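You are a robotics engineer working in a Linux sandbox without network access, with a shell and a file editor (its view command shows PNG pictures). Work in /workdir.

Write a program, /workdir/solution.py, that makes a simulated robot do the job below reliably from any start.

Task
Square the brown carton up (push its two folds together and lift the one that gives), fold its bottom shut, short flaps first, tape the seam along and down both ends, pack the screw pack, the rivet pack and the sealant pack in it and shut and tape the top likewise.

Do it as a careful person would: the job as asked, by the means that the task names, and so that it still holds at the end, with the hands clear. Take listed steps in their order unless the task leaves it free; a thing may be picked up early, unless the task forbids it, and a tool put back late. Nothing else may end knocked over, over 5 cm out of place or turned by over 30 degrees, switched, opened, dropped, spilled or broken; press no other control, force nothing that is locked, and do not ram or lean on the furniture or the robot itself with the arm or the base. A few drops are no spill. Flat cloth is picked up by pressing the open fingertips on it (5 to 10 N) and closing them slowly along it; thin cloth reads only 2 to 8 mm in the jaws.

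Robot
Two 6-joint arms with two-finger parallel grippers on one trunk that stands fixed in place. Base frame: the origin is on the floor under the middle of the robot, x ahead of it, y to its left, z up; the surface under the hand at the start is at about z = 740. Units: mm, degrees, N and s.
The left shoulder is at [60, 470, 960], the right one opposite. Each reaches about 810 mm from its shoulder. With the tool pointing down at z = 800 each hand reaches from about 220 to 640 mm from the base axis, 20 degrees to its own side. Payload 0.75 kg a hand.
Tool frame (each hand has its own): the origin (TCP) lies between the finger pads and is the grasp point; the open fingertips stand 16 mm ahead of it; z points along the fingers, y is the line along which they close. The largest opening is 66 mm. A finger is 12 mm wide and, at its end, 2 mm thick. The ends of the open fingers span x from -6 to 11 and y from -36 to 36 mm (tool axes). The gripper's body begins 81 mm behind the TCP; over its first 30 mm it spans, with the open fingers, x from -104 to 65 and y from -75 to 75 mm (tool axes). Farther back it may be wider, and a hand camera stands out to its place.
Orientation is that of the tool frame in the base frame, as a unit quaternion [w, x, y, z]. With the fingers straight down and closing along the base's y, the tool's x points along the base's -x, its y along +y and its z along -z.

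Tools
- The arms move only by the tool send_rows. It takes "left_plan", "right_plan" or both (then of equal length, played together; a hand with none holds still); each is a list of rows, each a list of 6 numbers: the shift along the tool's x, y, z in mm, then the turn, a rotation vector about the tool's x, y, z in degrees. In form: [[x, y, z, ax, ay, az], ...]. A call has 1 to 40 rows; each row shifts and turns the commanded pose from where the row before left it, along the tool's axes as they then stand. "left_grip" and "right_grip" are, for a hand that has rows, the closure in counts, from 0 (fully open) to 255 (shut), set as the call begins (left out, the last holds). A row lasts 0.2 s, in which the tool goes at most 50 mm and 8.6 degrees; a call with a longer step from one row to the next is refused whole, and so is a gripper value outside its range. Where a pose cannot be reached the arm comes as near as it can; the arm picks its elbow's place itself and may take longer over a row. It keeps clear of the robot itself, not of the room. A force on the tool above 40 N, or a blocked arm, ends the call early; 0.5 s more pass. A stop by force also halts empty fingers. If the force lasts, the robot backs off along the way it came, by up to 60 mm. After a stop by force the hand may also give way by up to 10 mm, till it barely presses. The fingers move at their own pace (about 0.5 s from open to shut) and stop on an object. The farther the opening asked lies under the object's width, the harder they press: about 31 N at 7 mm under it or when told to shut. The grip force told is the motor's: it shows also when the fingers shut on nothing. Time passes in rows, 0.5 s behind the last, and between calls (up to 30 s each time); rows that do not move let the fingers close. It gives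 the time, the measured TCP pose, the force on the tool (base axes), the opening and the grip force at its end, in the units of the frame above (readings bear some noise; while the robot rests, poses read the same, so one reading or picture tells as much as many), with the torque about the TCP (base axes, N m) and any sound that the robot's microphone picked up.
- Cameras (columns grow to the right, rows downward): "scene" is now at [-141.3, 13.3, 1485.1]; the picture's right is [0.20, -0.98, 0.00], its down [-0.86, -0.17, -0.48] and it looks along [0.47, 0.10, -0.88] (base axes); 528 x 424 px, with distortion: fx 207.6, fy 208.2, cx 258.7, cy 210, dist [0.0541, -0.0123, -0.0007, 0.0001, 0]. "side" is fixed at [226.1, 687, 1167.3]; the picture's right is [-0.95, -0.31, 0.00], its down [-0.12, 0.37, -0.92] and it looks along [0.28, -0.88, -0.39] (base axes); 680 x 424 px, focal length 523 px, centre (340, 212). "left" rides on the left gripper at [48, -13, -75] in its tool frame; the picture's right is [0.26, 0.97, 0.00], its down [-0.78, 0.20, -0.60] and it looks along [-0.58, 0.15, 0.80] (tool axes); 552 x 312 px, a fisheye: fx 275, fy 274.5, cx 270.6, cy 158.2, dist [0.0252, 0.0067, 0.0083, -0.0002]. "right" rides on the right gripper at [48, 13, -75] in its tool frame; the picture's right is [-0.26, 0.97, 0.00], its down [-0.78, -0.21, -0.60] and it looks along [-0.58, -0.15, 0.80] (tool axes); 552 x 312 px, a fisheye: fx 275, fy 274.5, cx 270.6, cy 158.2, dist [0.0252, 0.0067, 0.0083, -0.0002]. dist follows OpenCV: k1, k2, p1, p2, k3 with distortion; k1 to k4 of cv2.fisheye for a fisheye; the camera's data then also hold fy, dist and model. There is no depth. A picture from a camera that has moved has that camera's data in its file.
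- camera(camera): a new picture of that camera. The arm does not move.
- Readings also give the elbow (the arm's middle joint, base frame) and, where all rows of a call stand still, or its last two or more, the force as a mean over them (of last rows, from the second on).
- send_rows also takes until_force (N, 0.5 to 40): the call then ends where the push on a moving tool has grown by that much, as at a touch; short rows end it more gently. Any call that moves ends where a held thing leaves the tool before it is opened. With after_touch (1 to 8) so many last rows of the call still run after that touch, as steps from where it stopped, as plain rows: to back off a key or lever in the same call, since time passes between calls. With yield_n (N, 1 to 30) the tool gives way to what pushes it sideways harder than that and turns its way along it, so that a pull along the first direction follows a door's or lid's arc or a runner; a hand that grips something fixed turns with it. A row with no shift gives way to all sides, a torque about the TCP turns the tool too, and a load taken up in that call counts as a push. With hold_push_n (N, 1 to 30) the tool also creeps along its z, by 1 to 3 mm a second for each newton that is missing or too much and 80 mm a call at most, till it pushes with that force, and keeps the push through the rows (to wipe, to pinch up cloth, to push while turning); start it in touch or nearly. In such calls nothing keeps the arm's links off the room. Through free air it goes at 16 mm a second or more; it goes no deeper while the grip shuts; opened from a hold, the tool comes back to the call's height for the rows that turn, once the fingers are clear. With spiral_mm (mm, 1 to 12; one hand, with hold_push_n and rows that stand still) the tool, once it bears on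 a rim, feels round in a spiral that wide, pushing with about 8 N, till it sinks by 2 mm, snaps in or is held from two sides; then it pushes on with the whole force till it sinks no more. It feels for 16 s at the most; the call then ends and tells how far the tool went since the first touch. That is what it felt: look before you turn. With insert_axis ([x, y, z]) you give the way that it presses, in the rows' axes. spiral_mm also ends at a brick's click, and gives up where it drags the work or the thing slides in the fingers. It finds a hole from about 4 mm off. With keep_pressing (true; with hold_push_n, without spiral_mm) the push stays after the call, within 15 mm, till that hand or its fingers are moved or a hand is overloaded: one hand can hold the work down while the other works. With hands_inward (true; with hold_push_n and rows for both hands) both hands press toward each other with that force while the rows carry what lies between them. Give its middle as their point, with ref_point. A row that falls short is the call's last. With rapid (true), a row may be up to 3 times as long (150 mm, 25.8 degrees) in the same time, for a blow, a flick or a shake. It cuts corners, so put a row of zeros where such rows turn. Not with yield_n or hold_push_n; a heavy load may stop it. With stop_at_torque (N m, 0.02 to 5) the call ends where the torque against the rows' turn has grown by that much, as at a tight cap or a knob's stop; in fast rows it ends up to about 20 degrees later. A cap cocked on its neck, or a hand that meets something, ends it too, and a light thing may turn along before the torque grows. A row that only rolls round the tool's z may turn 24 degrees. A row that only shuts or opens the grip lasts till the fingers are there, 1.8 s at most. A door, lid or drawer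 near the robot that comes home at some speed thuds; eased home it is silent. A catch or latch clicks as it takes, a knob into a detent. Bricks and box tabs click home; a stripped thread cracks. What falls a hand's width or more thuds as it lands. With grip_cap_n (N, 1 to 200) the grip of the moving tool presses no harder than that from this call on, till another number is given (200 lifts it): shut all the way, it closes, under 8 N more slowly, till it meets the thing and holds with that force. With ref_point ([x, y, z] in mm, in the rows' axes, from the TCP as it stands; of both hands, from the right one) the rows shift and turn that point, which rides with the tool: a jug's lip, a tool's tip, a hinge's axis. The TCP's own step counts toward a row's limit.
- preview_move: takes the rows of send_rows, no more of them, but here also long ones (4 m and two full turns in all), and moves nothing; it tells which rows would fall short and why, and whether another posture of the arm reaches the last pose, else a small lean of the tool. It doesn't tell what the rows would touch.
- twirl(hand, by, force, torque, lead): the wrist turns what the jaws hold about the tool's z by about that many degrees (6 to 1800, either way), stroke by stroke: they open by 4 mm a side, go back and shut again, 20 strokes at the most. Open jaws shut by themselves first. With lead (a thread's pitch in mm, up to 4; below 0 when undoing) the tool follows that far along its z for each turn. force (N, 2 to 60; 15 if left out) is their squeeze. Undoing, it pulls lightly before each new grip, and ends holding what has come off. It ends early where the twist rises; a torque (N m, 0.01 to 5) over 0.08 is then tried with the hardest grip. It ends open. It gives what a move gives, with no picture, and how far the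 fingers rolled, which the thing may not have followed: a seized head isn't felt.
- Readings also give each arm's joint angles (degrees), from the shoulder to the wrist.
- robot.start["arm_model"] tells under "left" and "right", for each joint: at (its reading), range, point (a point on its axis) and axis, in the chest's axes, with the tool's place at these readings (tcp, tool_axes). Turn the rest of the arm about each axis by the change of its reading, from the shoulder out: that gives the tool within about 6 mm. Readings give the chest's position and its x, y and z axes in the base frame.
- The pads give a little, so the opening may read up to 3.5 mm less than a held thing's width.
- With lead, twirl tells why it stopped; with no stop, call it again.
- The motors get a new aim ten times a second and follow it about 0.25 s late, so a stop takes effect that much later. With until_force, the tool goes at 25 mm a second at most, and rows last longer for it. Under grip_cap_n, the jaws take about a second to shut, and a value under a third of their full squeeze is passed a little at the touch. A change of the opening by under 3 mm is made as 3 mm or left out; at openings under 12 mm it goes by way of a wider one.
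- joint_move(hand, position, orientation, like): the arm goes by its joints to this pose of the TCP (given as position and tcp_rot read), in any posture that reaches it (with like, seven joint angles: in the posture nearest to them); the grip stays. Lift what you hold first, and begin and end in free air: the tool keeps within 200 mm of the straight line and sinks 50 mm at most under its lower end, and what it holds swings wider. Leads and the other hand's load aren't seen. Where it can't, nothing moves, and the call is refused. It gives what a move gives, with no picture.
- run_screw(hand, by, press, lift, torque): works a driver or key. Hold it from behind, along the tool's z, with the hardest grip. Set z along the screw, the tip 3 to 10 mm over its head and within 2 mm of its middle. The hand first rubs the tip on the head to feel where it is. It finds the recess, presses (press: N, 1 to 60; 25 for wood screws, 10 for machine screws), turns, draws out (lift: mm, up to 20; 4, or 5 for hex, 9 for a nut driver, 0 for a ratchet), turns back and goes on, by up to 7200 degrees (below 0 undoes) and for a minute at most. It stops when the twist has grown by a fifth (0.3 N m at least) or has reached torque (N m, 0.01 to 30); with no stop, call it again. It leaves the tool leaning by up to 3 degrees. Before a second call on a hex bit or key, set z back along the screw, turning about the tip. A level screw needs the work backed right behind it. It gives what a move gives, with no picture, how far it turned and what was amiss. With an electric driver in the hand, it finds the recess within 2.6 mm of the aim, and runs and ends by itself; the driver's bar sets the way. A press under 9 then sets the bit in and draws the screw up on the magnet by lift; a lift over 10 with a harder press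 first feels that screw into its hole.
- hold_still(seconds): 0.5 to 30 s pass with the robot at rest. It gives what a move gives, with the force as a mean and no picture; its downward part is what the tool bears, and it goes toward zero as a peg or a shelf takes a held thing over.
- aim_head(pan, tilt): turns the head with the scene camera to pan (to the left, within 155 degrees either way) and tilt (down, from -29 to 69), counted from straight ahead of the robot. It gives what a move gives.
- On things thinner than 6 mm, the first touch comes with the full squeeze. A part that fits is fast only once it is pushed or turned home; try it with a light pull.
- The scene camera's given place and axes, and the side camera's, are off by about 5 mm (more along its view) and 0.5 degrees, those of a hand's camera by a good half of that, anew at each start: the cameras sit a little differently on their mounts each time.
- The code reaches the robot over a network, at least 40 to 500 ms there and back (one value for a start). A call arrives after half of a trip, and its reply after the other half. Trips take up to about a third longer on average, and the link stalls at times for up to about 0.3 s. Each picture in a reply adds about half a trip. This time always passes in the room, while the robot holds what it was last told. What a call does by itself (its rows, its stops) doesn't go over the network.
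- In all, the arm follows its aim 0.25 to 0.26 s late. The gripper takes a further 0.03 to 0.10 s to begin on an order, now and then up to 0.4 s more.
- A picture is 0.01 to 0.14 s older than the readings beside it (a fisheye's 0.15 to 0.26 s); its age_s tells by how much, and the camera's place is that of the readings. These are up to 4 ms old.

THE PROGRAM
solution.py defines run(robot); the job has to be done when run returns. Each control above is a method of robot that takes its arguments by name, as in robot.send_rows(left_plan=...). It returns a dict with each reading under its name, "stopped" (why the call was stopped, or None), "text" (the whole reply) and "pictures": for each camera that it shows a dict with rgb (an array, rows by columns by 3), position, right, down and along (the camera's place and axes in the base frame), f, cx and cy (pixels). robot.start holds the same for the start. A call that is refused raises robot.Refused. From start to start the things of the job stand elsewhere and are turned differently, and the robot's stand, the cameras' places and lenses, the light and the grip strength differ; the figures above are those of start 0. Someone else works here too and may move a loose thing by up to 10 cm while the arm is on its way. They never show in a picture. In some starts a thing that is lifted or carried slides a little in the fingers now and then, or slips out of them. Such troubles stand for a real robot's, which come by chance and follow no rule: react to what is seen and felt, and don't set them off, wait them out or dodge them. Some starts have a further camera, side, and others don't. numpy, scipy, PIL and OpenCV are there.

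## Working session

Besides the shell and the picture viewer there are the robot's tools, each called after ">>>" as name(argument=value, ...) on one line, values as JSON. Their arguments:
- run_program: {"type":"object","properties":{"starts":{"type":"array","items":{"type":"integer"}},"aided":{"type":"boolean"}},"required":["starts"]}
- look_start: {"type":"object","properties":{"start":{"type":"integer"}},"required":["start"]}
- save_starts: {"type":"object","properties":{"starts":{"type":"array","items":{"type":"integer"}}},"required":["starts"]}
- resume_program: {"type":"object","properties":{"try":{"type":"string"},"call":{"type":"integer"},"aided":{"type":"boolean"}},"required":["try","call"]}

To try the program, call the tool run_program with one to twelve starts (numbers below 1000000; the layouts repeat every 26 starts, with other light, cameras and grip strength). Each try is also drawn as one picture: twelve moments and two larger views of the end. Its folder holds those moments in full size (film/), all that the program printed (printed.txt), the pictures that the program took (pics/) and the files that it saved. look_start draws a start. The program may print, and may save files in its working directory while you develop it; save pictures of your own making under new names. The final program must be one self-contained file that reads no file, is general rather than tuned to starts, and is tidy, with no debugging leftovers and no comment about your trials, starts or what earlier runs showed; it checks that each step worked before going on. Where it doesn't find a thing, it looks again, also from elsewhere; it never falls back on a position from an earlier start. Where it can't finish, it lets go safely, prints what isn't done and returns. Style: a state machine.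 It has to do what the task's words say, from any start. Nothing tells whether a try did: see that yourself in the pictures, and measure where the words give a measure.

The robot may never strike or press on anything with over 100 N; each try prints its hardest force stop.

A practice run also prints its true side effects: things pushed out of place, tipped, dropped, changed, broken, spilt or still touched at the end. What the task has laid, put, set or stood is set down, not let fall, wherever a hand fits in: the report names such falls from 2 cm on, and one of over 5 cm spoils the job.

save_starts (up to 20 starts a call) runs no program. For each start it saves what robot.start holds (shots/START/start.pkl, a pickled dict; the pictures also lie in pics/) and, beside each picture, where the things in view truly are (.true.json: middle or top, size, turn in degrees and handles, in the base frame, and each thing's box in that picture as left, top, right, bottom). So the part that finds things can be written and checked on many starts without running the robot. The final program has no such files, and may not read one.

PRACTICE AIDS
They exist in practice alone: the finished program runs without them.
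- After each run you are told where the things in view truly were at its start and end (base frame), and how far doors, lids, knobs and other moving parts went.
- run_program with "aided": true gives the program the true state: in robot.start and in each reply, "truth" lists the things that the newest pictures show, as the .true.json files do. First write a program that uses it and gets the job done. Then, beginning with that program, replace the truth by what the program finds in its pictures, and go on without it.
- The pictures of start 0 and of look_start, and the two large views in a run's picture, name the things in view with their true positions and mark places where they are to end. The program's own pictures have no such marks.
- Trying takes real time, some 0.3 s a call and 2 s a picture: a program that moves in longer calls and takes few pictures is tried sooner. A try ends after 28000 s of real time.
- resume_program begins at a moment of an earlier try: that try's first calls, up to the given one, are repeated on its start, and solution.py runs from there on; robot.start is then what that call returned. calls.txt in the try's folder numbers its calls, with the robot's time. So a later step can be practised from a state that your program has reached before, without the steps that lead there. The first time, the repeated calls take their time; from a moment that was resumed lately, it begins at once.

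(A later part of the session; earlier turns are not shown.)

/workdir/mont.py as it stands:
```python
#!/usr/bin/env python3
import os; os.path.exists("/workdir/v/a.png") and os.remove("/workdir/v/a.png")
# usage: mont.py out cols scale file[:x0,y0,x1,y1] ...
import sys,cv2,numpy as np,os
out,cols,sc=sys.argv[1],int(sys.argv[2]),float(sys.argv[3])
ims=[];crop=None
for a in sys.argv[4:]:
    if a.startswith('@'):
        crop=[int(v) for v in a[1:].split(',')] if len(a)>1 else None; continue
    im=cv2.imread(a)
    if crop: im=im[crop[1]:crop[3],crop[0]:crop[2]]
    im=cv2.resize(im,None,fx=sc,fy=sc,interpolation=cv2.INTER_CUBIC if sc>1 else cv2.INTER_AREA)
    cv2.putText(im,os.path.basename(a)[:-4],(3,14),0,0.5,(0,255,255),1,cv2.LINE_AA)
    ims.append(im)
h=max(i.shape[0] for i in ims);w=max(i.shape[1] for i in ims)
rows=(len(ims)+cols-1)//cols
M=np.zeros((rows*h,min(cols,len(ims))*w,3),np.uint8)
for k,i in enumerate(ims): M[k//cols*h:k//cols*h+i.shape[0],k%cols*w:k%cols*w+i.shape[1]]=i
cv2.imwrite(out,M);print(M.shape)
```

>>> run_program(starts=[236,237,238,239,240,241,242,243,244,245,246,247])

```text
start 236: the program ran to its end; ended at 974 s after 438 calls; force stops 0; side effects: none; picture: runs/103_start236/film.png
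truly, at the start (base frame, mm): brown carton middle [519.0, -160.0, 742.0], turned -111.0 degrees; screw pack middle [329.0, 69.0, 760.0], turned 140.0 degrees; brown carton inside top [478.0, -144.0, 828.0], turned -111.0 degrees; rivet pack middle [476.0, 123.0, 758.0], turned -118.0 degrees; sealant pack middle [469.0, 36.0, 757.0], turned -80.0 degrees; brown carton left bottom flap middle [448.0, -96.0, 749.0], turned to 0.0 degrees (shut 90.0, open 0.0); brown carton front bottom flap middle [432.0, -127.0, 742.0], turned to 0.0 degrees (shut 90.0, open 0.0); brown carton back bottom flap middle [372.0, -286.0, 752.0], turned to 0.0 degrees (shut 90.0, open 0.0); brown carton right bottom flap middle [363.0, -320.0, 745.0], turned to -0.0 degrees (shut 90.0, open 0.0); brown carton back wall middle [460.0, -319.0, 752.0], turned to 178.0 degrees (shut 90.0, open 0.0); brown carton left wall middle [532.0, -127.0, 749.0], turned to 2.0 degrees (shut 90.0, open 0.0); brown carton left top flap middle [616.0, -159.0, 749.0], turned to 0.0 degrees (shut 90.0, open 0.0); brown carton front top flap middle [607.0, -193.0, 742.0], turned to 0.0 degrees (shut 90.0, open 0.0); brown carton back top flap middle [548.0, -352.0, 752.0], turned to 0.0 degrees (shut 90.0, open 0.0)
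truly, at the end (base frame, mm): brown carton middle [487.0, -133.0, 792.0], turned -75.0 degrees; screw pack middle [430.0, -93.0, 767.0], turned -161.0 degrees; brown carton inside top [403.0, -155.0, 748.0], turned -75.0 degrees; rivet pack middle [453.0, -208.0, 765.0], turned 16.0 degrees; sealant pack middle [374.0, -163.0, 764.0], turned 15.0 degrees; brown carton right top flap middle [423.0, -235.0, 839.0], turned to 90.0 degrees (shut 90.0, open 0.0); brown carton right wall middle [435.0, -276.0, 792.0], turned to 87.7 degrees (shut 90.0, open 0.0); brown carton back top flap middle [362.0, -173.0, 843.0], turned to 90.2 degrees (shut 90.0, open 0.0)
truly, parts that move: brown carton left bottom flap turns from 90 (shut) to 0 (open) degrees: 0 at the start, 0 to 110.1 on the way, 89.7 at the end; brown carton front bottom flap turns from 90 (shut) to 0 (open) degrees: 0 at the start, -1.3 to 90.3 on the way, 90 at the end; brown carton back bottom flap turns from 90 (shut) to 0 (open) degrees: 0 at the start, -7.6 to 90.3 on the way, 90 at the end; brown carton right bottom flap turns from 90 (shut) to 0 (open) degrees: -0 at the start, -0.2 to 102.4 on the way, 89.7 at the end; brown carton back wall turns from 90 (shut) to 0 (open) degrees: 178 at the start, 89.5 to 178 on the way, 92.3 at the end; brown carton left wall turns from 90 (shut) to 0 (open) degrees: 2 at the start, 2 to 90.5 on the way, 87.7 at the end; brown carton left top flap turns from 90 (shut) to 0 (open) degrees: 0 at the start, -0.2 to 111.8 on the way, 90 at the end; brown carton front top flap turns from 90 (shut) to 0 (open) degrees: 0 at the start, -0.9 to 90.3 on the way, 90.3 at the end
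fetch_gun: the tape gun has not come along

start 237: the program ran to its end; ended at 1005 s after 420 calls; force stops 0; side effects: none; picture: runs/103_start237/film.png
truly, at the start (base frame, mm): brown carton middle [489.0, -132.0, 742.0], turned -120.0 degrees; screw pack middle [387.0, 134.0, 760.0], turned -93.0 degrees; brown carton inside top [450.0, -110.0, 828.0], turned -120.0 degrees; rivet pack middle [421.0, 228.0, 758.0], turned -92.0 degrees; sealant pack middle [520.0, 119.0, 757.0], turned 143.0 degrees; brown carton front bottom flap middle [408.0, -86.0, 742.0], turned to 0.0 degrees (shut 90.0, open 0.0); brown carton back bottom flap middle [323.0, -233.0, 752.0], turned to 0.0 degrees (shut 90.0, open 0.0); brown carton left bottom flap middle [429.0, -57.0, 749.0], turned to 0.0 degrees (shut 90.0, open 0.0); brown carton right bottom flap middle [309.0, -265.0, 745.0], turned to -0.0 degrees (shut 90.0, open 0.0); brown carton back wall middle [405.0, -280.0, 752.0], turned to 178.0 degrees (shut 90.0, open 0.0); brown carton left wall middle [507.0, -102.0, 749.0], turned to 2.0 degrees (shut 90.0, open 0.0); brown carton front top flap middle [571.0, -179.0, 742.0], turned to 0.0 degrees (shut 90.0, open 0.0); brown carton left top flap middle [585.0, -147.0, 749.0], turned to 0.0 degrees (shut 90.0, open 0.0); brown carton back top flap middle [486.0, -327.0, 752.0], turned to 0.0 degrees (shut 90.0, open 0.0)
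truly, at the end (base frame, mm): brown carton middle [489.0, -132.0, 792.0], turned -75.0 degrees; screw pack middle [436.0, -89.0, 767.0], turned 18.0 degrees; brown carton inside top [405.0, -154.0, 748.0], turned -75.0 degrees; rivet pack middle [453.0, -201.0, 765.0], turned -165.0 degrees; sealant pack middle [374.0, -162.0, 764.0], turned -165.0 degrees; brown carton right top flap middle [424.0, -233.0, 839.0], turned to 90.0 degrees (shut 90.0, open 0.0); red tape gun middle [460.0, -531.0, 769.0], turned 9.0 degrees; brown carton right wall middle [436.0, -275.0, 792.0], turned to 87.8 degrees (shut 90.0, open 0.0)
truly, parts that move: brown carton front bottom flap turns from 90 (shut) to 0 (open) degrees: 0 at the start, -1 to 90.3 on the way, 90 at the end; brown carton back bottom flap turns from 90 (shut) to 0 (open) degrees: 0 at the start, -8.7 to 90.3 on the way, 90 at the end; brown carton left bottom flap turns from 90 (shut) to 0 (open) degrees: 0 at the start, 0 to 111.6 on the way, 89.7 at the end; brown carton right bottom flap turns from 90 (shut) to 0 (open) degrees: -0 at the start, -0.6 to 109.3 on the way, 89.7 at the end; brown carton back wall turns from 90 (shut) to 0 (open) degrees: 178 at the start, 89.9 to 178 on the way, 92.2 at the end; brown carton left wall turns from 90 (shut) to 0 (open) degrees: 2 at the start, 2 to 90 on the way, 87.8 at the end; brown carton front top flap turns from 90 (shut) to 0 (open) degrees: 0 at the start, -0.4 to 90.3 on the way, 90.3 at the end; brown carton left top flap turns from 90 (shut) to 0 (open) degrees: 0 at the start, -0.2 to 111 on the way, 90 at the end

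start 238: the program ran to its end; ended at 922 s after 422 calls; force stops 0; side effects: none; picture: runs/103_start238/film.png
truly, at the start (base frame, mm): brown carton middle [463.0, -76.0, 742.0], turned -105.0 degrees; screw pack middle [347.0, 114.0, 760.0], turned 108.0 degrees; brown carton inside top [420.0, -64.0, 828.0], turned -105.0 degrees; rivet pack middle [449.0, 223.0, 758.0], turned -109.0 degrees; sealant pack middle [495.0, 122.0, 757.0], turned -85.0 degrees; brown carton back bottom flap middle [328.0, -215.0, 752.0], turned to 0.0 degrees (shut 90.0, open 0.0); brown carton right bottom flap middle [323.0, -250.0, 745.0], turned to -0.0 degrees (shut 90.0, open 0.0); brown carton back wall middle [419.0, -240.0, 752.0], turned to 178.0 degrees (shut 90.0, open 0.0); brown carton front bottom flap middle [372.0, -51.0, 742.0], turned to 0.0 degrees (shut 90.0, open 0.0); brown carton left bottom flap middle [385.0, -18.0, 749.0], turned to 0.0 degrees (shut 90.0, open 0.0); brown carton left wall middle [472.0, -42.0, 749.0], turned to 2.0 degrees (shut 90.0, open 0.0); brown carton back top flap middle [509.0, -264.0, 752.0], turned to 0.0 degrees (shut 90.0, open 0.0); brown carton front top flap middle [553.0, -100.0, 742.0], turned to 0.0 degrees (shut 90.0, open 0.0); brown carton left top flap middle [559.0, -65.0, 749.0], turned to 0.0 degrees (shut 90.0, open 0.0)
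truly, at the end (base frame, mm): brown carton middle [487.0, -135.0, 792.0], turned -76.0 degrees; screw pack middle [430.0, -95.0, 767.0], turned -160.0 degrees; brown carton inside top [402.0, -155.0, 748.0], turned -76.0 degrees; rivet pack middle [449.0, -206.0, 765.0], turned -166.0 degrees; sealant pack middle [371.0, -166.0, 764.0], turned -166.0 degrees; brown carton right top flap middle [420.0, -235.0, 839.0], turned to 90.0 degrees (shut 90.0, open 0.0); red tape gun middle [474.0, -519.0, 769.0], turned 0.0 degrees; brown carton right wall middle [432.0, -277.0, 792.0], turned to 87.8 degrees (shut 90.0, open 0.0)
truly, parts that move: brown carton back bottom flap turns from 90 (shut) to 0 (open) degrees: 0 at the start, -8.5 to 90.3 on the way, 90 at the end; brown carton right bottom flap turns from 90 (shut) to 0 (open) degrees: -0 at the start, -0 to 108.2 on the way, 89.7 at the end; brown carton back wall turns from 90 (shut) to 0 (open) degrees: 178 at the start, 89.4 to 178 on the way, 92.2 at the end; brown carton front bottom flap turns from 90 (shut) to 0 (open) degrees: 0 at the start, -0.9 to 90.3 on the way, 90 at the end; brown carton left bottom flap turns from 90 (shut) to 0 (open) degrees: 0 at the start, 0 to 106.1 on the way, 89.7 at the end; brown carton left wall turns from 90 (shut) to 0 (open) degrees: 2 at the start, 2 to 90.6 on the way, 87.8 at the end; brown carton back top flap turns from 90 (shut) to 0 (open) degrees: 0 at the start, -1.4 to 90.3 on the way, 90.2 at the end; brown carton front top flap turns from 90 (shut) to 0 (open) degrees: 0 at the start, -3 to 90.3 on the way, 90.3 at the end

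start 239: the program ran to its end; ended at 924 s after 409 calls; force stops 0; side effects: none; picture: runs/103_start239/film.png
truly, at the start (base frame, mm): screw pack middle [311.0, 74.0, 760.0], turned 59.0 degrees; brown carton inside top [462.0, -205.0, 828.0], turned -95.0 degrees; rivet pack middle [382.0, 188.0, 758.0], turned -88.0 degrees; sealant pack middle [483.0, 64.0, 757.0], turned -86.0 degrees; brown carton back bottom flap middle [399.0, -370.0, 752.0], turned to 0.0 degrees (shut 90.0, open 0.0); brown carton front bottom flap middle [413.0, -201.0, 742.0], turned to 0.0 degrees (shut 90.0, open 0.0); brown carton left bottom flap middle [420.0, -166.0, 749.0], turned to 0.0 degrees (shut 90.0, open 0.0); brown carton back wall middle [493.0, -378.0, 752.0], turned to 178.0 degrees (shut 90.0, open 0.0); brown carton left wall middle [510.0, -174.0, 749.0], turned to 2.0 degrees (shut 90.0, open 0.0); brown carton back top flap middle [586.0, -386.0, 752.0], turned to 0.0 degrees (shut 90.0, open 0.0); brown carton front top flap middle [600.0, -217.0, 742.0], turned to 0.0 degrees (shut 90.0, open 0.0); brown carton left top flap middle [599.0, -181.0, 749.0], turned to 0.0 degrees (shut 90.0, open 0.0); red tape gun middle [459.0, -568.0, 769.0], turned 3.0 degrees; carton leaflet middle [744.0, -62.0, 873.0], turned -72.0 degrees
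truly, at the end (base frame, mm): brown carton middle [495.0, -133.0, 792.0], turned -76.0 degrees; screw pack middle [437.0, -95.0, 767.0], turned -163.0 degrees; brown carton inside top [411.0, -154.0, 748.0], turned -76.0 degrees; rivet pack middle [458.0, -207.0, 765.0], turned -166.0 degrees; sealant pack middle [372.0, -160.0, 764.0], turned 13.0 degrees; brown carton right top flap middle [429.0, -234.0, 839.0], turned to 90.0 degrees (shut 90.0, open 0.0); red tape gun middle [458.0, -571.0, 769.0], turned 2.0 degrees; brown carton right wall middle [441.0, -276.0, 792.0], turned to 87.7 degrees (shut 90.0, open 0.0); brown carton back top flap middle [370.0, -171.0, 843.0], turned to 90.2 degrees (shut 90.0, open 0.0)
truly, parts that move: brown carton back bottom flap turns from 90 (shut) to 0 (open) degrees: 0 at the start, -9.1 to 90.3 on the way, 90 at the end; brown carton front bottom flap turns from 90 (shut) to 0 (open) degrees: 0 at the start, -1.2 to 90.3 on the way, 90 at the end; brown carton left bottom flap turns from 90 (shut) to 0 (open) degrees: 0 at the start, 0 to 108.5 on the way, 89.7 at the end; brown carton back wall turns from 90 (shut) to 0 (open) degrees: 178 at the start, 89.9 to 178 on the way, 92.3 at the end; brown carton left wall turns from 90 (shut) to 0 (open) degrees: 2 at the start, 2 to 90.2 on the way, 87.7 at the end; brown carton back top flap turns from 90 (shut) to 0 (open) degrees: 0 at the start, -1 to 90.3 on the way, 90.2 at the end; brown carton front top flap turns from 90 (shut) to 0 (open) degrees: 0 at the start, -1.6 to 90.3 on the way, 90.3 at the end; brown carton left top flap turns from 90 (shut) to 0 (open) degrees: 0 at the start, -0.3 to 108.5 on the way, 90 at the end

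start 240: the program ran to its end; ended at 294 s after 148 calls; force stops 0; side effects: parcel screws is still touched; parcel rivets is still touched; picture: runs/103_start240/film.png
truly, at the start (base frame, mm): screw pack middle [325.0, -59.0, 760.0], turned -176.0 degrees; brown carton inside top [520.0, -322.0, 829.0], turned -89.0 degrees; rivet pack middle [403.0, 58.0, 758.0], turned -75.0 degrees; sealant pack middle [571.0, -24.0, 757.0], turned 172.0 degrees; brown carton back bottom flap middle [474.0, -493.0, 752.0], turned to 0.0 degrees (shut 90.0, open 0.0); brown carton front bottom flap middle [471.0, -323.0, 742.0], turned to 0.1 degrees (shut 90.0, open 0.0); brown carton left bottom flap middle [474.0, -288.0, 749.0], turned to 0.0 degrees (shut 90.0, open 0.0); brown carton right bottom flap middle [479.0, -528.0, 745.0], turned to -0.0 degrees (shut 90.0, open 0.0); brown carton back wall middle [568.0, -491.0, 752.0], turned to 178.0 degrees (shut 90.0, open 0.0); brown carton left wall middle [564.0, -286.0, 749.0], turned to 2.0 degrees (shut 90.0, open 0.0); red tape gun middle [470.0, -688.0, 769.0], turned -5.0 degrees; brown carton back top flap middle [662.0, -489.0, 752.0], turned to -0.0 degrees (shut 90.0, open 0.0); brown carton front top flap middle [659.0, -319.0, 742.0], turned to 0.0 degrees (shut 90.0, open 0.0); brown carton left top flap middle [654.0, -284.0, 749.0], turned to 0.0 degrees (shut 90.0, open 0.0)
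truly, at the end (base frame, mm): brown carton middle [565.0, -321.0, 742.0], turned -89.0 degrees; screw pack middle [73.0, -88.0, 853.0], turned -90.0 degrees; brown carton inside top [520.0, -322.0, 829.0], turned -89.0 degrees; rivet pack middle [80.0, 2.0, 851.0], turned -90.0 degrees; sealant pack middle [571.0, -24.0, 757.0], turned 172.0 degrees; brown carton back bottom flap middle [474.0, -493.0, 752.0], turned to 0.0 degrees (shut 90.0, open 0.0); brown carton right bottom flap middle [479.0, -528.0, 745.0], turned to -0.0 degrees (shut 90.0, open 0.0)
truly, parts that move: brown carton back bottom flap turns from 90 (shut) to 0 (open) degrees: 0 at the start, 0 to 0 on the way, 0 at the end; brown carton front bottom flap turns from 90 (shut) to 0 (open) degrees: 0.1 at the start, 0.1 to 0.1 on the way, 0.1 at the end; brown carton left bottom flap turns from 90 (shut) to 0 (open) degrees: 0 at the start, 0 to 0 on the way, 0 at the end; brown carton right bottom flap turns from 90 (shut) to 0 (open) degrees: -0 at the start, -0 to -0 on the way, -0 at the end; brown carton back wall turns from 90 (shut) to 0 (open) degrees: 178 at the start, 178 to 178 on the way, 178 at the end; brown carton left wall turns from 90 (shut) to 0 (open) degrees: 2 at the start, 2 to 2 on the way, 2 at the end; brown carton back top flap turns from 90 (shut) to 0 (open) degrees: -0 at the start, -0 to -0 on the way, -0 at the end; brown carton front top flap turns from 90 (shut) to 0 (open) degrees: 0 at the start, 0 to 0 on the way, 0 at the end
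clear_bench: the sealant pack is no longer where it was
clear_bench: the sealant pack is no longer where it was
clear_bench: the sealant pack is no longer where it was
clear_bench: the sealant pack is no longer where it was
clear_bench: the sealant pack is no longer where it was
clear_bench: the sealant pack is no longer where it was
clear_bench: the sealant pack is no longer where it was
clear_bench: the sealant pack is no longer where it was
Not done: squaring the carton up, shutting and taping its bottom, packing the screw pack, packing the rivet pack, packing the sealant pack, shutting and taping its top

start 241: the program ran to its end; ended at 930 s after 410 calls; force stops 0; side effects: none; picture: runs/103_start241/film.png
truly, at the start (base frame, mm): screw pack middle [332.0, -5.0, 760.0], turned -50.0 degrees; brown carton inside top [393.0, -226.0, 828.0], turned -87.0 degrees; rivet pack middle [457.0, 118.0, 758.0], turned -74.0 degrees; sealant pack middle [535.0, 8.0, 757.0], turned -88.0 degrees; brown carton back bottom flap middle [352.0, -398.0, 752.0], turned to 0.0 degrees (shut 90.0, open 0.0); brown carton back wall middle [446.0, -393.0, 752.0], turned to 178.0 degrees (shut 90.0, open 0.0); brown carton right bottom flap middle [358.0, -433.0, 745.0], turned to -0.0 degrees (shut 90.0, open 0.0); brown carton front bottom flap middle [344.0, -228.0, 742.0], turned to 0.0 degrees (shut 90.0, open 0.0); brown carton right wall middle [448.0, -429.0, 745.0], turned to 2.0 degrees (shut 90.0, open 0.0); brown carton left bottom flap middle [346.0, -193.0, 749.0], turned to 0.0 degrees (shut 90.0, open 0.0); brown carton left wall middle [436.0, -189.0, 749.0], turned to 2.0 degrees (shut 90.0, open 0.0); brown carton back top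 flap middle [540.0, -389.0, 752.0], turned to 0.0 degrees (shut 90.0, open 0.0); brown carton right top flap middle [538.0, -424.0, 745.0], turned to -0.0 degrees (shut 90.0, open 0.0); brown carton front top flap middle [531.0, -219.0, 742.0], turned to 0.0 degrees (shut 90.0, open 0.0); brown carton left top flap middle [526.0, -184.0, 749.0], turned to 0.0 degrees (shut 90.0, open 0.0); red tape gun middle [505.0, -610.0, 769.0], turned -8.0 degrees
truly, at the end (base frame, mm): brown carton middle [490.0, -138.0, 792.0], turned -77.0 degrees; screw pack middle [436.0, -101.0, 767.0], turned 18.0 degrees; brown carton inside top [405.0, -157.0, 748.0], turned -77.0 degrees; rivet pack middle [453.0, -206.0, 765.0], turned -166.0 degrees; sealant pack middle [377.0, -166.0, 764.0], turned 13.0 degrees; brown carton right top flap middle [421.0, -237.0, 839.0], turned to 90.0 degrees (shut 90.0, open 0.0); brown carton right wall middle [432.0, -279.0, 792.0], turned to 87.8 degrees (shut 90.0, open 0.0); brown carton back top flap middle [364.0, -172.0, 843.0], turned to 90.2 degrees (shut 90.0, open 0.0)
truly, parts that move: brown carton back bottom flap turns from 90 (shut) to 0 (open) degrees: 0 at the start, -8.4 to 90.3 on the way, 90 at the end; brown carton back wall turns from 90 (shut) to 0 (open) degrees: 178 at the start, 90 to 178 on the way, 92.2 at the end; brown carton right bottom flap turns from 90 (shut) to 0 (open) degrees: -0 at the start, -0.7 to 107.7 on the way, 89.7 at the end; brown carton front bottom flap turns from 90 (shut) to 0 (open) degrees: 0 at the start, -1.2 to 90.3 on the way, 90 at the end; brown carton right wall turns from 90 (shut) to 0 (open) degrees: 2 at the start, 2 to 90 on the way, 87.8 at the end; brown carton left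 bottom flap turns from 90 (shut) to 0 (open) degrees: 0 at the start, 0 to 92.6 on the way, 89.7 at the end; brown carton left wall turns from 90 (shut) to 0 (open) degrees: 2 at the start, 2 to 90 on the way, 87.8 at the end; brown carton back top flap turns from 90 (shut) to 0 (open) degrees: 0 at the start, -1.2 to 90.3 on the way, 90.2 at the end

start 242: the program ran to its end; ended at 1621 s after 666 calls; force stops 0; side effects: none; picture: runs/103_start242/film.png
truly, at the start (base frame, mm): brown carton middle [357.0, -176.0, 742.0], turned -82.0 degrees; screw pack middle [309.0, 74.0, 760.0], turned 51.0 degrees; brown carton inside top [313.0, -182.0, 828.0], turned -82.0 degrees; rivet pack middle [396.0, 177.0, 758.0], turned -101.0 degrees; sealant pack middle [517.0, 77.0, 757.0], turned 70.0 degrees; brown carton left bottom flap middle [263.0, -154.0, 749.0], turned to 0.0 degrees (shut 90.0, open 0.0); brown carton left wall middle [352.0, -141.0, 749.0], turned to 2.0 degrees (shut 90.0, open 0.0); brown carton front bottom flap middle [264.0, -189.0, 742.0], turned to 0.0 degrees (shut 90.0, open 0.0); brown carton left top flap middle [441.0, -128.0, 749.0], turned to 0.0 degrees (shut 90.0, open 0.0); brown carton front top flap middle [450.0, -162.0, 742.0], turned to 0.0 degrees (shut 90.0, open 0.0); brown carton back bottom flap middle [288.0, -357.0, 752.0], turned to 0.0 degrees (shut 90.0, open 0.0); brown carton back wall middle [381.0, -344.0, 752.0], turned to 178.0 degrees (shut 90.0, open 0.0); brown carton back top flap middle [474.0, -330.0, 752.0], turned to 0.0 degrees (shut 90.0, open 0.0)
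truly, at the end (base frame, mm): brown carton middle [482.0, -142.0, 792.0], turned -75.0 degrees; screw pack middle [424.0, -106.0, 767.0], turned -162.0 degrees; brown carton inside top [398.0, -165.0, 748.0], turned -75.0 degrees; rivet pack middle [446.0, -217.0, 765.0], turned 15.0 degrees; sealant pack middle [364.0, -176.0, 764.0], turned -165.0 degrees; brown carton right top flap middle [418.0, -244.0, 839.0], turned to 90.0 degrees (shut 90.0, open 0.0); red tape gun middle [411.0, -583.0, 769.0], turned -1.0 degrees; brown carton right wall middle [430.0, -285.0, 792.0], turned to 88.3 degrees (shut 90.0, open 0.0); brown carton back top flap middle [357.0, -181.0, 843.0], turned to 90.2 degrees (shut 90.0, open 0.0)
truly, parts that move: brown carton left bottom flap turns from 90 (shut) to 0 (open) degrees: 0 at the start, 0 to 107.3 on the way, 89.7 at the end; brown carton left wall turns from 90 (shut) to 0 (open) degrees: 2 at the start, 2 to 90.4 on the way, 88.3 at the end; brown carton front bottom flap turns from 90 (shut) to 0 (open) degrees: 0 at the start, -3.5 to 90.3 on the way, 90 at the end; brown carton left top flap turns from 90 (shut) to 0 (open) degrees: 0 at the start, -0.1 to 112.9 on the way, 90 at the end; brown carton front top flap turns from 90 (shut) to 0 (open) degrees: 0 at the start, -2.6 to 90.3 on the way, 90.3 at the end; brown carton back bottom flap turns from 90 (shut) to 0 (open) degrees: 0 at the start, -7.4 to 90.3 on the way, 90 at the end; brown carton back wall turns from 90 (shut) to 0 (open) degrees: 178 at the start, 89.6 to 178 on the way, 91.7 at the end; brown carton back top flap turns from 90 (shut) to 0 (open) degrees: 0 at the start, -1.1 to 90.3 on the way, 90.2 at the end
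clear_bench: the sealant pack is no longer where it was
Not done: tape is not seen down both ends of the bottom seam
Not done: tape is not seen down both ends of the top seam

start 243: the program ran to its end; ended at 991 s after 431 calls; force stops 0; side effects: none; picture: runs/103_start243/film.png
truly, at the start (base frame, mm): brown carton middle [413.0, -271.0, 742.0], turned -85.0 degrees; screw pack middle [304.0, -30.0, 760.0], turned 162.0 degrees; brown carton inside top [369.0, -275.0, 828.0], turned -85.0 degrees; rivet pack middle [426.0, 76.0, 758.0], turned -80.0 degrees; sealant pack middle [516.0, -46.0, 757.0], turned -14.0 degrees; brown carton left bottom flap middle [321.0, -244.0, 749.0], turned to 0.0 degrees (shut 90.0, open 0.0); brown carton front bottom flap middle [320.0, -279.0, 742.0], turned to 0.0 degrees (shut 90.0, open 0.0); brown carton left wall middle [410.0, -236.0, 749.0], turned to 2.0 degrees (shut 90.0, open 0.0); brown carton back bottom flap middle [334.0, -448.0, 752.0], turned to 0.0 degrees (shut 90.0, open 0.0); brown carton back wall middle [427.0, -441.0, 752.0], turned to 178.0 degrees (shut 90.0, open 0.0); brown carton right bottom flap middle [340.0, -483.0, 745.0], turned to -0.0 degrees (shut 90.0, open 0.0); brown carton left top flap middle [500.0, -229.0, 749.0], turned to 0.0 degrees (shut 90.0, open 0.0); brown carton front top flap middle [507.0, -264.0, 742.0], turned to 0.0 degrees (shut 90.0, open 0.0); brown carton right wall middle [430.0, -476.0, 745.0], turned to 2.0 degrees (shut 90.0, open 0.0); brown carton back top flap middle [521.0, -433.0, 752.0], turned to 0.0 degrees (shut 90.0, open 0.0)
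truly, at the end (base frame, mm): brown carton middle [485.0, -142.0, 792.0], turned -77.0 degrees; screw pack middle [421.0, -105.0, 767.0], turned 14.0 degrees; brown carton inside top [401.0, -161.0, 748.0], turned -77.0 degrees; rivet pack middle [444.0, -211.0, 765.0], turned 14.0 degrees; sealant pack middle [363.0, -172.0, 764.0], turned 12.0 degrees; brown carton right top flap middle [417.0, -241.0, 839.0], turned to 90.0 degrees (shut 90.0, open 0.0); brown carton right wall middle [428.0, -283.0, 792.0], turned to 87.8 degrees (shut 90.0, open 0.0); brown carton back top flap middle [360.0, -177.0, 843.0], turned to 90.2 degrees (shut 90.0, open 0.0)
truly, parts that move: brown carton left bottom flap turns from 90 (shut) to 0 (open) degrees: 0 at the start, 0 to 110.8 on the way, 89.7 at the end; brown carton front bottom flap turns from 90 (shut) to 0 (open) degrees: 0 at the start, -0.4 to 90.3 on the way, 90 at the end; brown carton left wall turns from 90 (shut) to 0 (open) degrees: 2 at the start, 2 to 91.1 on the way, 87.8 at the end; brown carton back bottom flap turns from 90 (shut) to 0 (open) degrees: 0 at the start, -8 to 90.3 on the way, 90 at the end; brown carton back wall turns from 90 (shut) to 0 (open) degrees: 178 at the start, 88.9 to 178 on the way, 92.2 at the end; brown carton right bottom flap turns from 90 (shut) to 0 (open) degrees: -0 at the start, -0.4 to 108.9 on the way, 89.7 at the end; brown carton left top flap turns from 90 (shut) to 0 (open) degrees: 0 at the start, -0.2 to 112.1 on the way, 90 at the end; brown carton front top flap turns from 90 (shut) to 0 (open) degrees: 0 at the start, 0 to 90.3 on the way, 90.3 at the end
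clear_bench: the rivet pack has not come along

start 244: the program ran to its end; ended at 961 s after 423 calls; force stops 0; side effects: none; picture: runs/103_start244/film.png
truly, at the start (base frame, mm): brown carton middle [469.0, -230.0, 742.0], turned -119.0 degrees; screw pack middle [309.0, 0.0, 760.0], turned -179.0 degrees; brown carton inside top [430.0, -209.0, 828.0], turned -119.0 degrees; rivet pack middle [390.0, 85.0, 758.0], turned -95.0 degrees; sealant pack middle [537.0, 41.0, 757.0], turned -8.0 degrees; brown carton back wall middle [387.0, -379.0, 752.0], turned to 178.0 degrees (shut 90.0, open 0.0); brown carton back top flap middle [469.0, -425.0, 752.0], turned to 0.0 degrees (shut 90.0, open 0.0); brown carton back bottom flap middle [305.0, -334.0, 752.0], turned to 0.0 degrees (shut 90.0, open 0.0); brown carton left wall middle [486.0, -200.0, 749.0], turned to 2.0 degrees (shut 90.0, open 0.0); brown carton front top flap middle [551.0, -276.0, 742.0], turned to 0.0 degrees (shut 90.0, open 0.0); brown carton right bottom flap middle [291.0, -367.0, 745.0], turned to -0.0 degrees (shut 90.0, open 0.0); brown carton front bottom flap middle [386.0, -185.0, 742.0], turned to 0.0 degrees (shut 90.0, open 0.0); brown carton left top flap middle [564.0, -243.0, 749.0], turned to 0.0 degrees (shut 90.0, open 0.0); brown carton left bottom flap middle [407.0, -156.0, 749.0], turned to 0.0 degrees (shut 90.0, open 0.0); red tape gun middle [370.0, -634.0, 769.0], turned 5.0 degrees; carton leaflet middle [760.0, -178.0, 873.0], turned -89.0 degrees
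truly, at the end (base frame, mm): brown carton middle [493.0, -141.0, 792.0], turned -76.0 degrees; screw pack middle [438.0, -108.0, 767.0], turned 16.0 degrees; brown carton inside top [409.0, -161.0, 748.0], turned -76.0 degrees; rivet pack middle [459.0, -213.0, 765.0], turned -165.0 degrees; sealant pack middle [381.0, -176.0, 764.0], turned 14.0 degrees; brown carton right top flap middle [427.0, -241.0, 839.0], turned to 90.0 degrees (shut 90.0, open 0.0); brown carton right wall middle [438.0, -282.0, 792.0], turned to 87.8 degrees (shut 90.0, open 0.0); red tape gun middle [368.0, -635.0, 769.0], turned 4.0 degrees; brown carton back top flap middle [368.0, -177.0, 843.0], turned to 90.2 degrees (shut 90.0, open 0.0)
truly, parts that move: brown carton back wall turns from 90 (shut) to 0 (open) degrees: 178 at the start, 89.5 to 178 on the way, 92.2 at the end; brown carton back top flap turns from 90 (shut) to 0 (open) degrees: 0 at the start, -1.5 to 90.3 on the way, 90.2 at the end; brown carton back bottom flap turns from 90 (shut) to 0 (open) degrees: 0 at the start, -8.6 to 90.3 on the way, 90 at the end; brown carton left wall turns from 90 (shut) to 0 (open) degrees: 2 at the start, 2 to 90.5 on the way, 87.8 at the end; brown carton front top flap turns from 90 (shut) to 0 (open) degrees: 0 at the start, -3.5 to 90.3 on the way, 90.3 at the end; brown carton right bottom flap turns from 90 (shut) to 0 (open) degrees: -0 at the start, -0.3 to 102.1 on the way, 89.7 at the end; brown carton front bottom flap turns from 90 (shut) to 0 (open) degrees: 0 at the start, -1 to 90.3 on the way, 90 at the end; brown carton left top flap turns from 90 (shut) to 0 (open) degrees: 0 at the start, -0.2 to 108.2 on the way, 90 at the end

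start 245: the program ran to its end; ended at 895 s after 408 calls; force stops 0; side effects: none; picture: runs/103_start245/film.png
truly, at the start (base frame, mm): brown carton middle [416.0, -131.0, 742.0], turned -64.0 degrees; screw pack middle [409.0, 117.0, 760.0], turned 150.0 degrees; brown carton inside top [376.0, -150.0, 828.0], turned -64.0 degrees; rivet pack middle [459.0, 238.0, 758.0], turned -93.0 degrees; sealant pack middle [581.0, 156.0, 757.0], turned -44.0 degrees; brown carton left bottom flap middle [320.0, -138.0, 749.0], turned to 0.0 degrees (shut 90.0, open 0.0); brown carton front bottom flap middle [332.0, -172.0, 742.0], turned to 0.0 degrees (shut 90.0, open 0.0); brown carton left wall middle [401.0, -99.0, 749.0], turned to 2.0 degrees (shut 90.0, open 0.0); brown carton back bottom flap middle [406.0, -324.0, 752.0], turned to 0.0 degrees (shut 90.0, open 0.0); brown carton left top flap middle [482.0, -60.0, 749.0], turned to 0.0 degrees (shut 90.0, open 0.0); brown carton front top flap middle [501.0, -90.0, 742.0], turned to 0.0 degrees (shut 90.0, open 0.0); brown carton back wall middle [491.0, -283.0, 752.0], turned to 178.0 degrees (shut 90.0, open 0.0); brown carton back top flap middle [575.0, -242.0, 752.0], turned to 0.0 degrees (shut 90.0, open 0.0)
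truly, at the end (base frame, mm): brown carton middle [488.0, -133.0, 792.0], turned -75.0 degrees; screw pack middle [433.0, -95.0, 767.0], turned -161.0 degrees; brown carton inside top [405.0, -155.0, 748.0], turned -75.0 degrees; rivet pack middle [457.0, -204.0, 765.0], turned -165.0 degrees; sealant pack middle [377.0, -173.0, 764.0], turned 16.0 degrees; brown carton right top flap middle [424.0, -235.0, 839.0], turned to 90.0 degrees (shut 90.0, open 0.0); red tape gun middle [438.0, -529.0, 769.0], turned 3.0 degrees; brown carton right wall middle [437.0, -276.0, 792.0], turned to 87.8 degrees (shut 90.0, open 0.0); brown carton back top flap middle [364.0, -173.0, 843.0], turned to 90.2 degrees (shut 90.0, open 0.0)
truly, parts that move: brown carton left bottom flap turns from 90 (shut) to 0 (open) degrees: 0 at the start, 0 to 110.5 on the way, 89.7 at the end; brown carton front bottom flap turns from 90 (shut) to 0 (open) degrees: 0 at the start, -0.4 to 90.3 on the way, 90 at the end; brown carton left wall turns from 90 (shut) to 0 (open) degrees: 2 at the start, 2 to 90.5 on the way, 87.8 at the end; brown carton back bottom flap turns from 90 (shut) to 0 (open) degrees: 0 at the start, -8.4 to 90.3 on the way, 90 at the end; brown carton left top flap turns from 90 (shut) to 0 (open) degrees: 0 at the start, -0.2 to 112.1 on the way, 90 at the end; brown carton front top flap turns from 90 (shut) to 0 (open) degrees: 0 at the start, 0 to 90.3 on the way, 90.3 at the end; brown carton back wall turns from 90 (shut) to 0 (open) degrees: 178 at the start, 89.5 to 178 on the way, 92.2 at the end; brown carton back top flap turns from 90 (shut) to 0 (open) degrees: 0 at the start, -1.6 to 90.3 on the way, 90.2 at the end

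start 246: the program ran to its end; ended at 924 s after 421 calls; force stops 0; side effects: none; picture: runs/103_start246/film.png
truly, at the start (base frame, mm): brown carton middle [381.0, -161.0, 742.0], turned -107.0 degrees; screw pack middle [345.0, 113.0, 760.0], turned -9.0 degrees; brown carton inside top [339.0, -147.0, 828.0], turned -107.0 degrees; rivet pack middle [338.0, 214.0, 758.0], turned -89.0 degrees; sealant pack middle [489.0, 155.0, 757.0], turned -37.0 degrees; brown carton left bottom flap middle [306.0, -101.0, 749.0], turned to 0.0 degrees (shut 90.0, open 0.0); brown carton front bottom flap middle [292.0, -133.0, 742.0], turned to 0.0 degrees (shut 90.0, open 0.0); brown carton left wall middle [392.0, -127.0, 749.0], turned to 2.0 degrees (shut 90.0, open 0.0); brown carton back bottom flap middle [242.0, -295.0, 752.0], turned to 0.0 degrees (shut 90.0, open 0.0); brown carton back wall middle [332.0, -323.0, 752.0], turned to 178.0 degrees (shut 90.0, open 0.0); brown carton left top flap middle [478.0, -153.0, 749.0], turned to 0.0 degrees (shut 90.0, open 0.0); brown carton front top flap middle [471.0, -188.0, 742.0], turned to 0.0 degrees (shut 90.0, open 0.0); brown carton back top flap middle [421.0, -350.0, 752.0], turned to 0.0 degrees (shut 90.0, open 0.0)
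truly, at the end (base frame, mm): brown carton middle [486.0, -131.0, 792.0], turned -76.0 degrees; screw pack middle [426.0, -92.0, 767.0], turned 14.0 degrees; brown carton inside top [401.0, -151.0, 748.0], turned -76.0 degrees; rivet pack middle [451.0, -205.0, 765.0], turned -166.0 degrees; sealant pack middle [367.0, -159.0, 764.0], turned 14.0 degrees; brown carton right top flap middle [419.0, -231.0, 839.0], turned to 90.0 degrees (shut 90.0, open 0.0); red tape gun middle [425.0, -547.0, 769.0], turned 2.0 degrees; brown carton right wall middle [431.0, -272.0, 792.0], turned to 87.8 degrees (shut 90.0, open 0.0); brown carton back top flap middle [360.0, -167.0, 843.0], turned to 90.2 degrees (shut 90.0, open 0.0)
truly, parts that move: brown carton left bottom flap turns from 90 (shut) to 0 (open) degrees: 0 at the start, 0 to 99.6 on the way, 89.7 at the end; brown carton front bottom flap turns from 90 (shut) to 0 (open) degrees: 0 at the start, -1.2 to 90.3 on the way, 90 at the end; brown carton left wall turns from 90 (shut) to 0 (open) degrees: 2 at the start, 2 to 90.6 on the way, 87.8 at the end; brown carton back bottom flap turns from 90 (shut) to 0 (open) degrees: 0 at the start, -8.4 to 90.3 on the way, 90 at the end; brown carton back wall turns from 90 (shut) to 0 (open) degrees: 178 at the start, 89.4 to 178 on the way, 92.2 at the end; brown carton left top flap turns from 90 (shut) to 0 (open) degrees: 0 at the start, -0.2 to 103.7 on the way, 90 at the end; brown carton front top flap turns from 90 (shut) to 0 (open) degrees: 0 at the start, -0.4 to 90.3 on the way, 90.3 at the end; brown carton back top flap turns from 90 (shut) to 0 (open) degrees: 0 at the start, -1.5 to 90.3 on the way, 90.2 at the end

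start 247: the program ran to its end; ended at 966 s after 440 calls; force stops 0; side effects: none; picture: runs/103_start247/film.png
truly, at the start (base frame, mm): brown carton middle [387.0, -268.0, 742.0], turned -107.0 degrees; screw pack middle [306.0, -41.0, 760.0], turned -10.0 degrees; brown carton inside top [345.0, -254.0, 828.0], turned -107.0 degrees; rivet pack middle [342.0, 84.0, 758.0], turned -78.0 degrees; sealant pack middle [436.0, -50.0, 757.0], turned -83.0 degrees; brown carton left bottom flap middle [312.0, -207.0, 749.0], turned to 0.0 degrees (shut 90.0, open 0.0); brown carton front bottom flap middle [298.0, -240.0, 742.0], turned to 0.0 degrees (shut 90.0, open 0.0); brown carton back wall middle [337.0, -430.0, 752.0], turned to 178.0 degrees (shut 90.0, open 0.0); brown carton back bottom flap middle [247.0, -402.0, 752.0], turned to 0.0 degrees (shut 90.0, open 0.0); brown carton left wall middle [398.0, -234.0, 749.0], turned to 2.0 degrees (shut 90.0, open 0.0); brown carton right bottom flap middle [240.0, -436.0, 745.0], turned to -0.0 degrees (shut 90.0, open 0.0); brown carton back top flap middle [426.0, -458.0, 752.0], turned to 0.0 degrees (shut 90.0, open 0.0); brown carton front top flap middle [477.0, -296.0, 742.0], turned to 0.0 degrees (shut 90.0, open 0.0); brown carton left top flap middle [484.0, -261.0, 749.0], turned to 0.0 degrees (shut 90.0, open 0.0); red tape gun middle [434.0, -649.0, 769.0], turned -3.0 degrees
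truly, at the end (base frame, mm): brown carton middle [483.0, -136.0, 792.0], turned -76.0 degrees; screw pack middle [423.0, -99.0, 767.0], turned 15.0 degrees; brown carton inside top [399.0, -158.0, 748.0], turned -76.0 degrees; rivet pack middle [445.0, -214.0, 765.0], turned 15.0 degrees; sealant pack middle [367.0, -171.0, 764.0], turned 13.0 degrees; brown carton right top flap middle [418.0, -234.0, 839.0], turned to 90.0 degrees (shut 90.0, open 0.0); brown carton right wall middle [429.0, -276.0, 792.0], turned to 89.6 degrees (shut 90.0, open 0.0)
truly, parts that move: brown carton left bottom flap turns from 90 (shut) to 0 (open) degrees: 0 at the start, 0 to 102 on the way, 89.7 at the end; brown carton front bottom flap turns from 90 (shut) to 0 (open) degrees: 0 at the start, -0.9 to 90.3 on the way, 90 at the end; brown carton back wall turns from 90 (shut) to 0 (open) degrees: 178 at the start, 88.9 to 178 on the way, 90.4 at the end; brown carton back bottom flap turns from 90 (shut) to 0 (open) degrees: 0 at the start, -8.6 to 90.3 on the way, 90 at the end; brown carton left wall turns from 90 (shut) to 0 (open) degrees: 2 at the start, 2 to 91.1 on the way, 89.6 at the end; brown carton right bottom flap turns from 90 (shut) to 0 (open) degrees: -0 at the start, -0 to 108.1 on the way, 89.7 at the end; brown carton back top flap turns from 90 (shut) to 0 (open) degrees: 0 at the start, -5.5 to 90.3 on the way, 90.2 at the end; brown carton front top flap turns from 90 (shut) to 0 (open) degrees: 0 at the start, -0.1 to 90.3 on the way, 90.3 at the end
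keep_shut: the carton has turned too far to be taped
```

```bash
cd /workdir; cp final.py final_103.py; ls runs/103_start240/pics | grep png | tail -8 | tr '\n' ' '; echo; ls runs/103_start242/pics | grep png | grep -v scene | tail -42 | tr '\n' ' '; echo; f=$(ls runs/103_start240/pics/*.png | tail -2); ./mont.py v/a.png 2 1.3 $f; cat $(ls runs/103_start240/pics/*.json | tail -1) | tr -d ' \n' | cut -c1-400
```

```text
143_scene.png 147_right.png 152_scene.png 156_right.png 161_scene.png 165_right.png 170_scene.png 174_right.png 
246_right.png 273_right.png 281_left.png 298_right.png 301_right.png 307_right.png 313_right.png 339_right.png 347_left.png 362_right.png 365_right.png 372_right.png 377_right.png 404_right.png 413_left.png 437_right.png 440_right.png 456_right.png 463_right.png 466_right.png 482_right.png 489_right.png 492_right.png 508_right.png 540_right.png 543_right.png 549_right.png 554_right.png 578_right.png 587_left.png 604_right.png 607_right.png 613_right.png 618_right.png 643_right.png 651_left.png 666_right.png 669_right.png 675_right.png 680_right.png 705_right.png 713_left.png 
(551, 1436, 3)
{"position":[696.9,-271.6,925.2],"right":[0.8615,-0.3215,0.393],"down":[-0.4513,-0.8396,0.3025],"along":[0.2327,-0.4379,-0.8684],"f":275.0,"cx":270.6,"cy":158.2,"fy":274.5,"dist":[0.0252,0.0067,0.0083,-0.0002],"model":"fisheye","age_s":0.199}
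```

View /workdir/v/a.png

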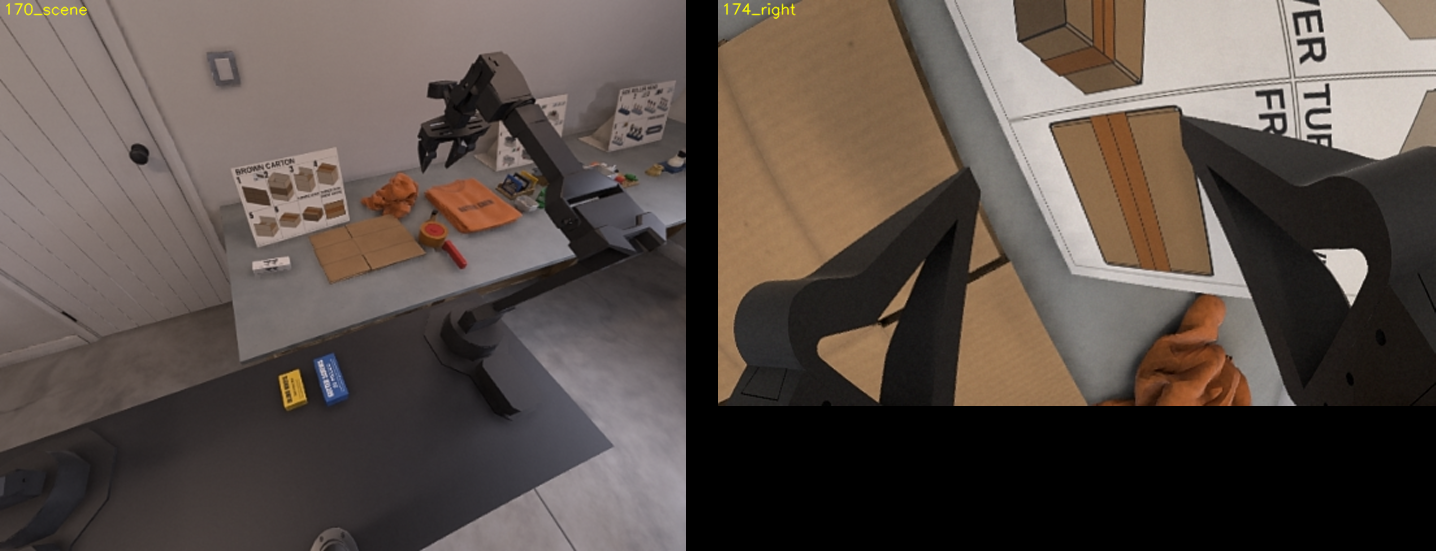

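```bash
cd /workdir && sed -n '1,/^def find_carton/p' src/fit.py | head -75; sed -n '/^def support/,$p' src/fit.py; d=runs/103_start242/pics; ./mont.py v/a.png 3 0.8 $d/281_left.png $d/347_left.png $d/413_left.png $d/587_left.png $d/651_left.png $d/713_left.png
```

```text
# ---------------------------------------------------------------- fitting solid things to pictures

def silhouette(view, solids):
    """How many of some convex solids, each given by its corners, cover each pixel; two at the most."""
    blank = np.zeros(view.light.shape, np.uint8)
    hulls = [cv2.convexHull((16 * view.project(corners)).astype(np.int32)) for corners in solids]
    return np.minimum(sum(cv2.fillConvexPoly(blank.copy(), hull, 1, shift=4) for hull in hulls), 2)


class Fit:
    """Fits a thing to the pixels of its colour. `solids` gives its convex parts for the numbers x, y, yaw and maybe more."""

    def __init__(self, view, colour, solids):
        self.view, self.colour, self.solids = view, colour.astype(np.float32), solids

    def slide(self, numbers, reach):
        """The best place within some millimetres for the silhouette as it is, and its score."""
        view, solids = self.view, self.solids(*numbers)
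        cover, middle = silhouette(view, solids), np.concatenate(solids).mean(0)
        around = cv2.distanceTransform((cover == 0).astype(np.uint8), cv2.DIST_L2, 3) < 20 * view.scale(middle)
        (u, v, w, h), r = cv2.boundingRect(around.astype(np.uint8)), int(reach * view.scale(middle))
        if not w:
            return 0.0, numbers
        evidence = np.pad((self.colour - 0.4) * (1 - view.hidden), r)[v:v + h + 2 * r, u:u + w + 2 * r]
        pattern = np.where(cover > 0, cover, -1.5 * around)[v:v + h, u:u + w].astype(np.float32)
        _, score, _, corner = cv2.minMaxLoc(cv2.matchTemplate(evidence, pattern, cv2.TM_CCORR))
        shift = view.at_height(view.project(middle) + corner - r, middle[2]) - middle
        return score, np.r_[numbers[:2] + shift[:2], numbers[2:]]

    def search(self, guesses, reach):
        rough = sorted((self.slide(vec(*guess), reach) for guess in guesses), key=lambda found: -found[0])
        return max((self.slide(numbers, 15) for _, numbers in rough[:20]), key=lambda found: found[0])[1]

    def rim(self, numbers):
        """Unhidden points of the silhouette's rim, as weights of the solids' corners, with their pixels and outward normals."""
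        view, solids = self.view, self.solids(*numbers)
        corners, first, weights, normals = np.concatenate(solids), 0, [], []
        pixels, one = view.project(corners), np.eye(len(corners))
        for solid in solids:
            hull = first + cv2.convexHull(pixels[first:first + len(solid)].astype(np.float32), returnPoints=False).ravel()
            for a, b in zip(hull, np.roll(hull, -1)):
                du, dv = pixels[b] - pixels[a]
                count = int(np.hypot(du, dv) / 2.5)
                weights += [one[a] + (k + 0.5) / count * (one[b] - one[a]) for k in range(count)]
                normals += [unit((dv, -du)) for _ in range(count)]
            first += len(solid)
        weights, normals = np.array(weights), np.array(normals)
        pixels = view.project(weights @ corners)
        covered = sample(silhouette(view, solids), pixels + (1.5 + 3 * view.scale(corners[0])) * normals) > 0
        free = ~covered & (sample(view.hidden, pixels + 2 * normals, 1) + sample(view.hidden, pixels - 2 * normals, 1) < 0.5)
        return weights[free], pixels[free], normals[free]

    def refine(self, numbers, spread):
        """The numbers with which the rim lies on the colour's border, and the share of the rim that then does."""
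        view, start, share = self.view, numbers, 0.0
        near = 1 + view.scale(self.solids(*numbers)[0][0])
        for reach in near * vec(5, 3, 2, 2):
            weights, pixels, normals = self.rim(numbers)
            if len(pixels) < 10:
                return numbers, 0.0
            scan = Scan(pixels, normals, reach)
            at_border = ramp(np.maximum(scan(self.colour, -2), scan(self.colour, -3.5)) - scan(self.colour, 2.5), 0.1, 0.5)
            step = np.linalg.norm(scan(view.hues, 0.75) - scan(view.hues, -0.75), axis=2)
            i, found, normals = scan.best(np.sqrt(step) * at_border * (scan(view.hidden, 2) < 0.5), 0.25)
            errors = lambda n: ((view.project(weights[i] @ np.concatenate(self.solids(*n))) - found) * normals).sum(1)
            numbers = least_squares(lambda n: np.r_[errors(n) * 3 / reach, (n - start) / spread], numbers, loss="cauchy", x_scale=spread, max_nfev=8).x
            share = (np.abs(errors(numbers)) < near).sum() / len(pixels)
        return numbers, share


def colour_of(name, view, place):
    """How much each pixel has the colour of a pack or of the gun's red parts, judged against what lies around a place."""
    def around(image, percent):
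        return np.percentile(np.r_[0, (values := view.ground_map(image * (1 - view.hidden), place, (160, 160), 5))[values != 0]], percent)

def support(view, carton):
    """By how many pixels of a carton's silhouette those that look like cardboard outnumber the others."""
    covered = silhouette(view, [panel.corners() for panel in carton.panels()]) > 0
    return ((2 * view.card_in_glare - 1) * (1 - view.hidden))[covered].sum()
(500, 1326, 3)
```

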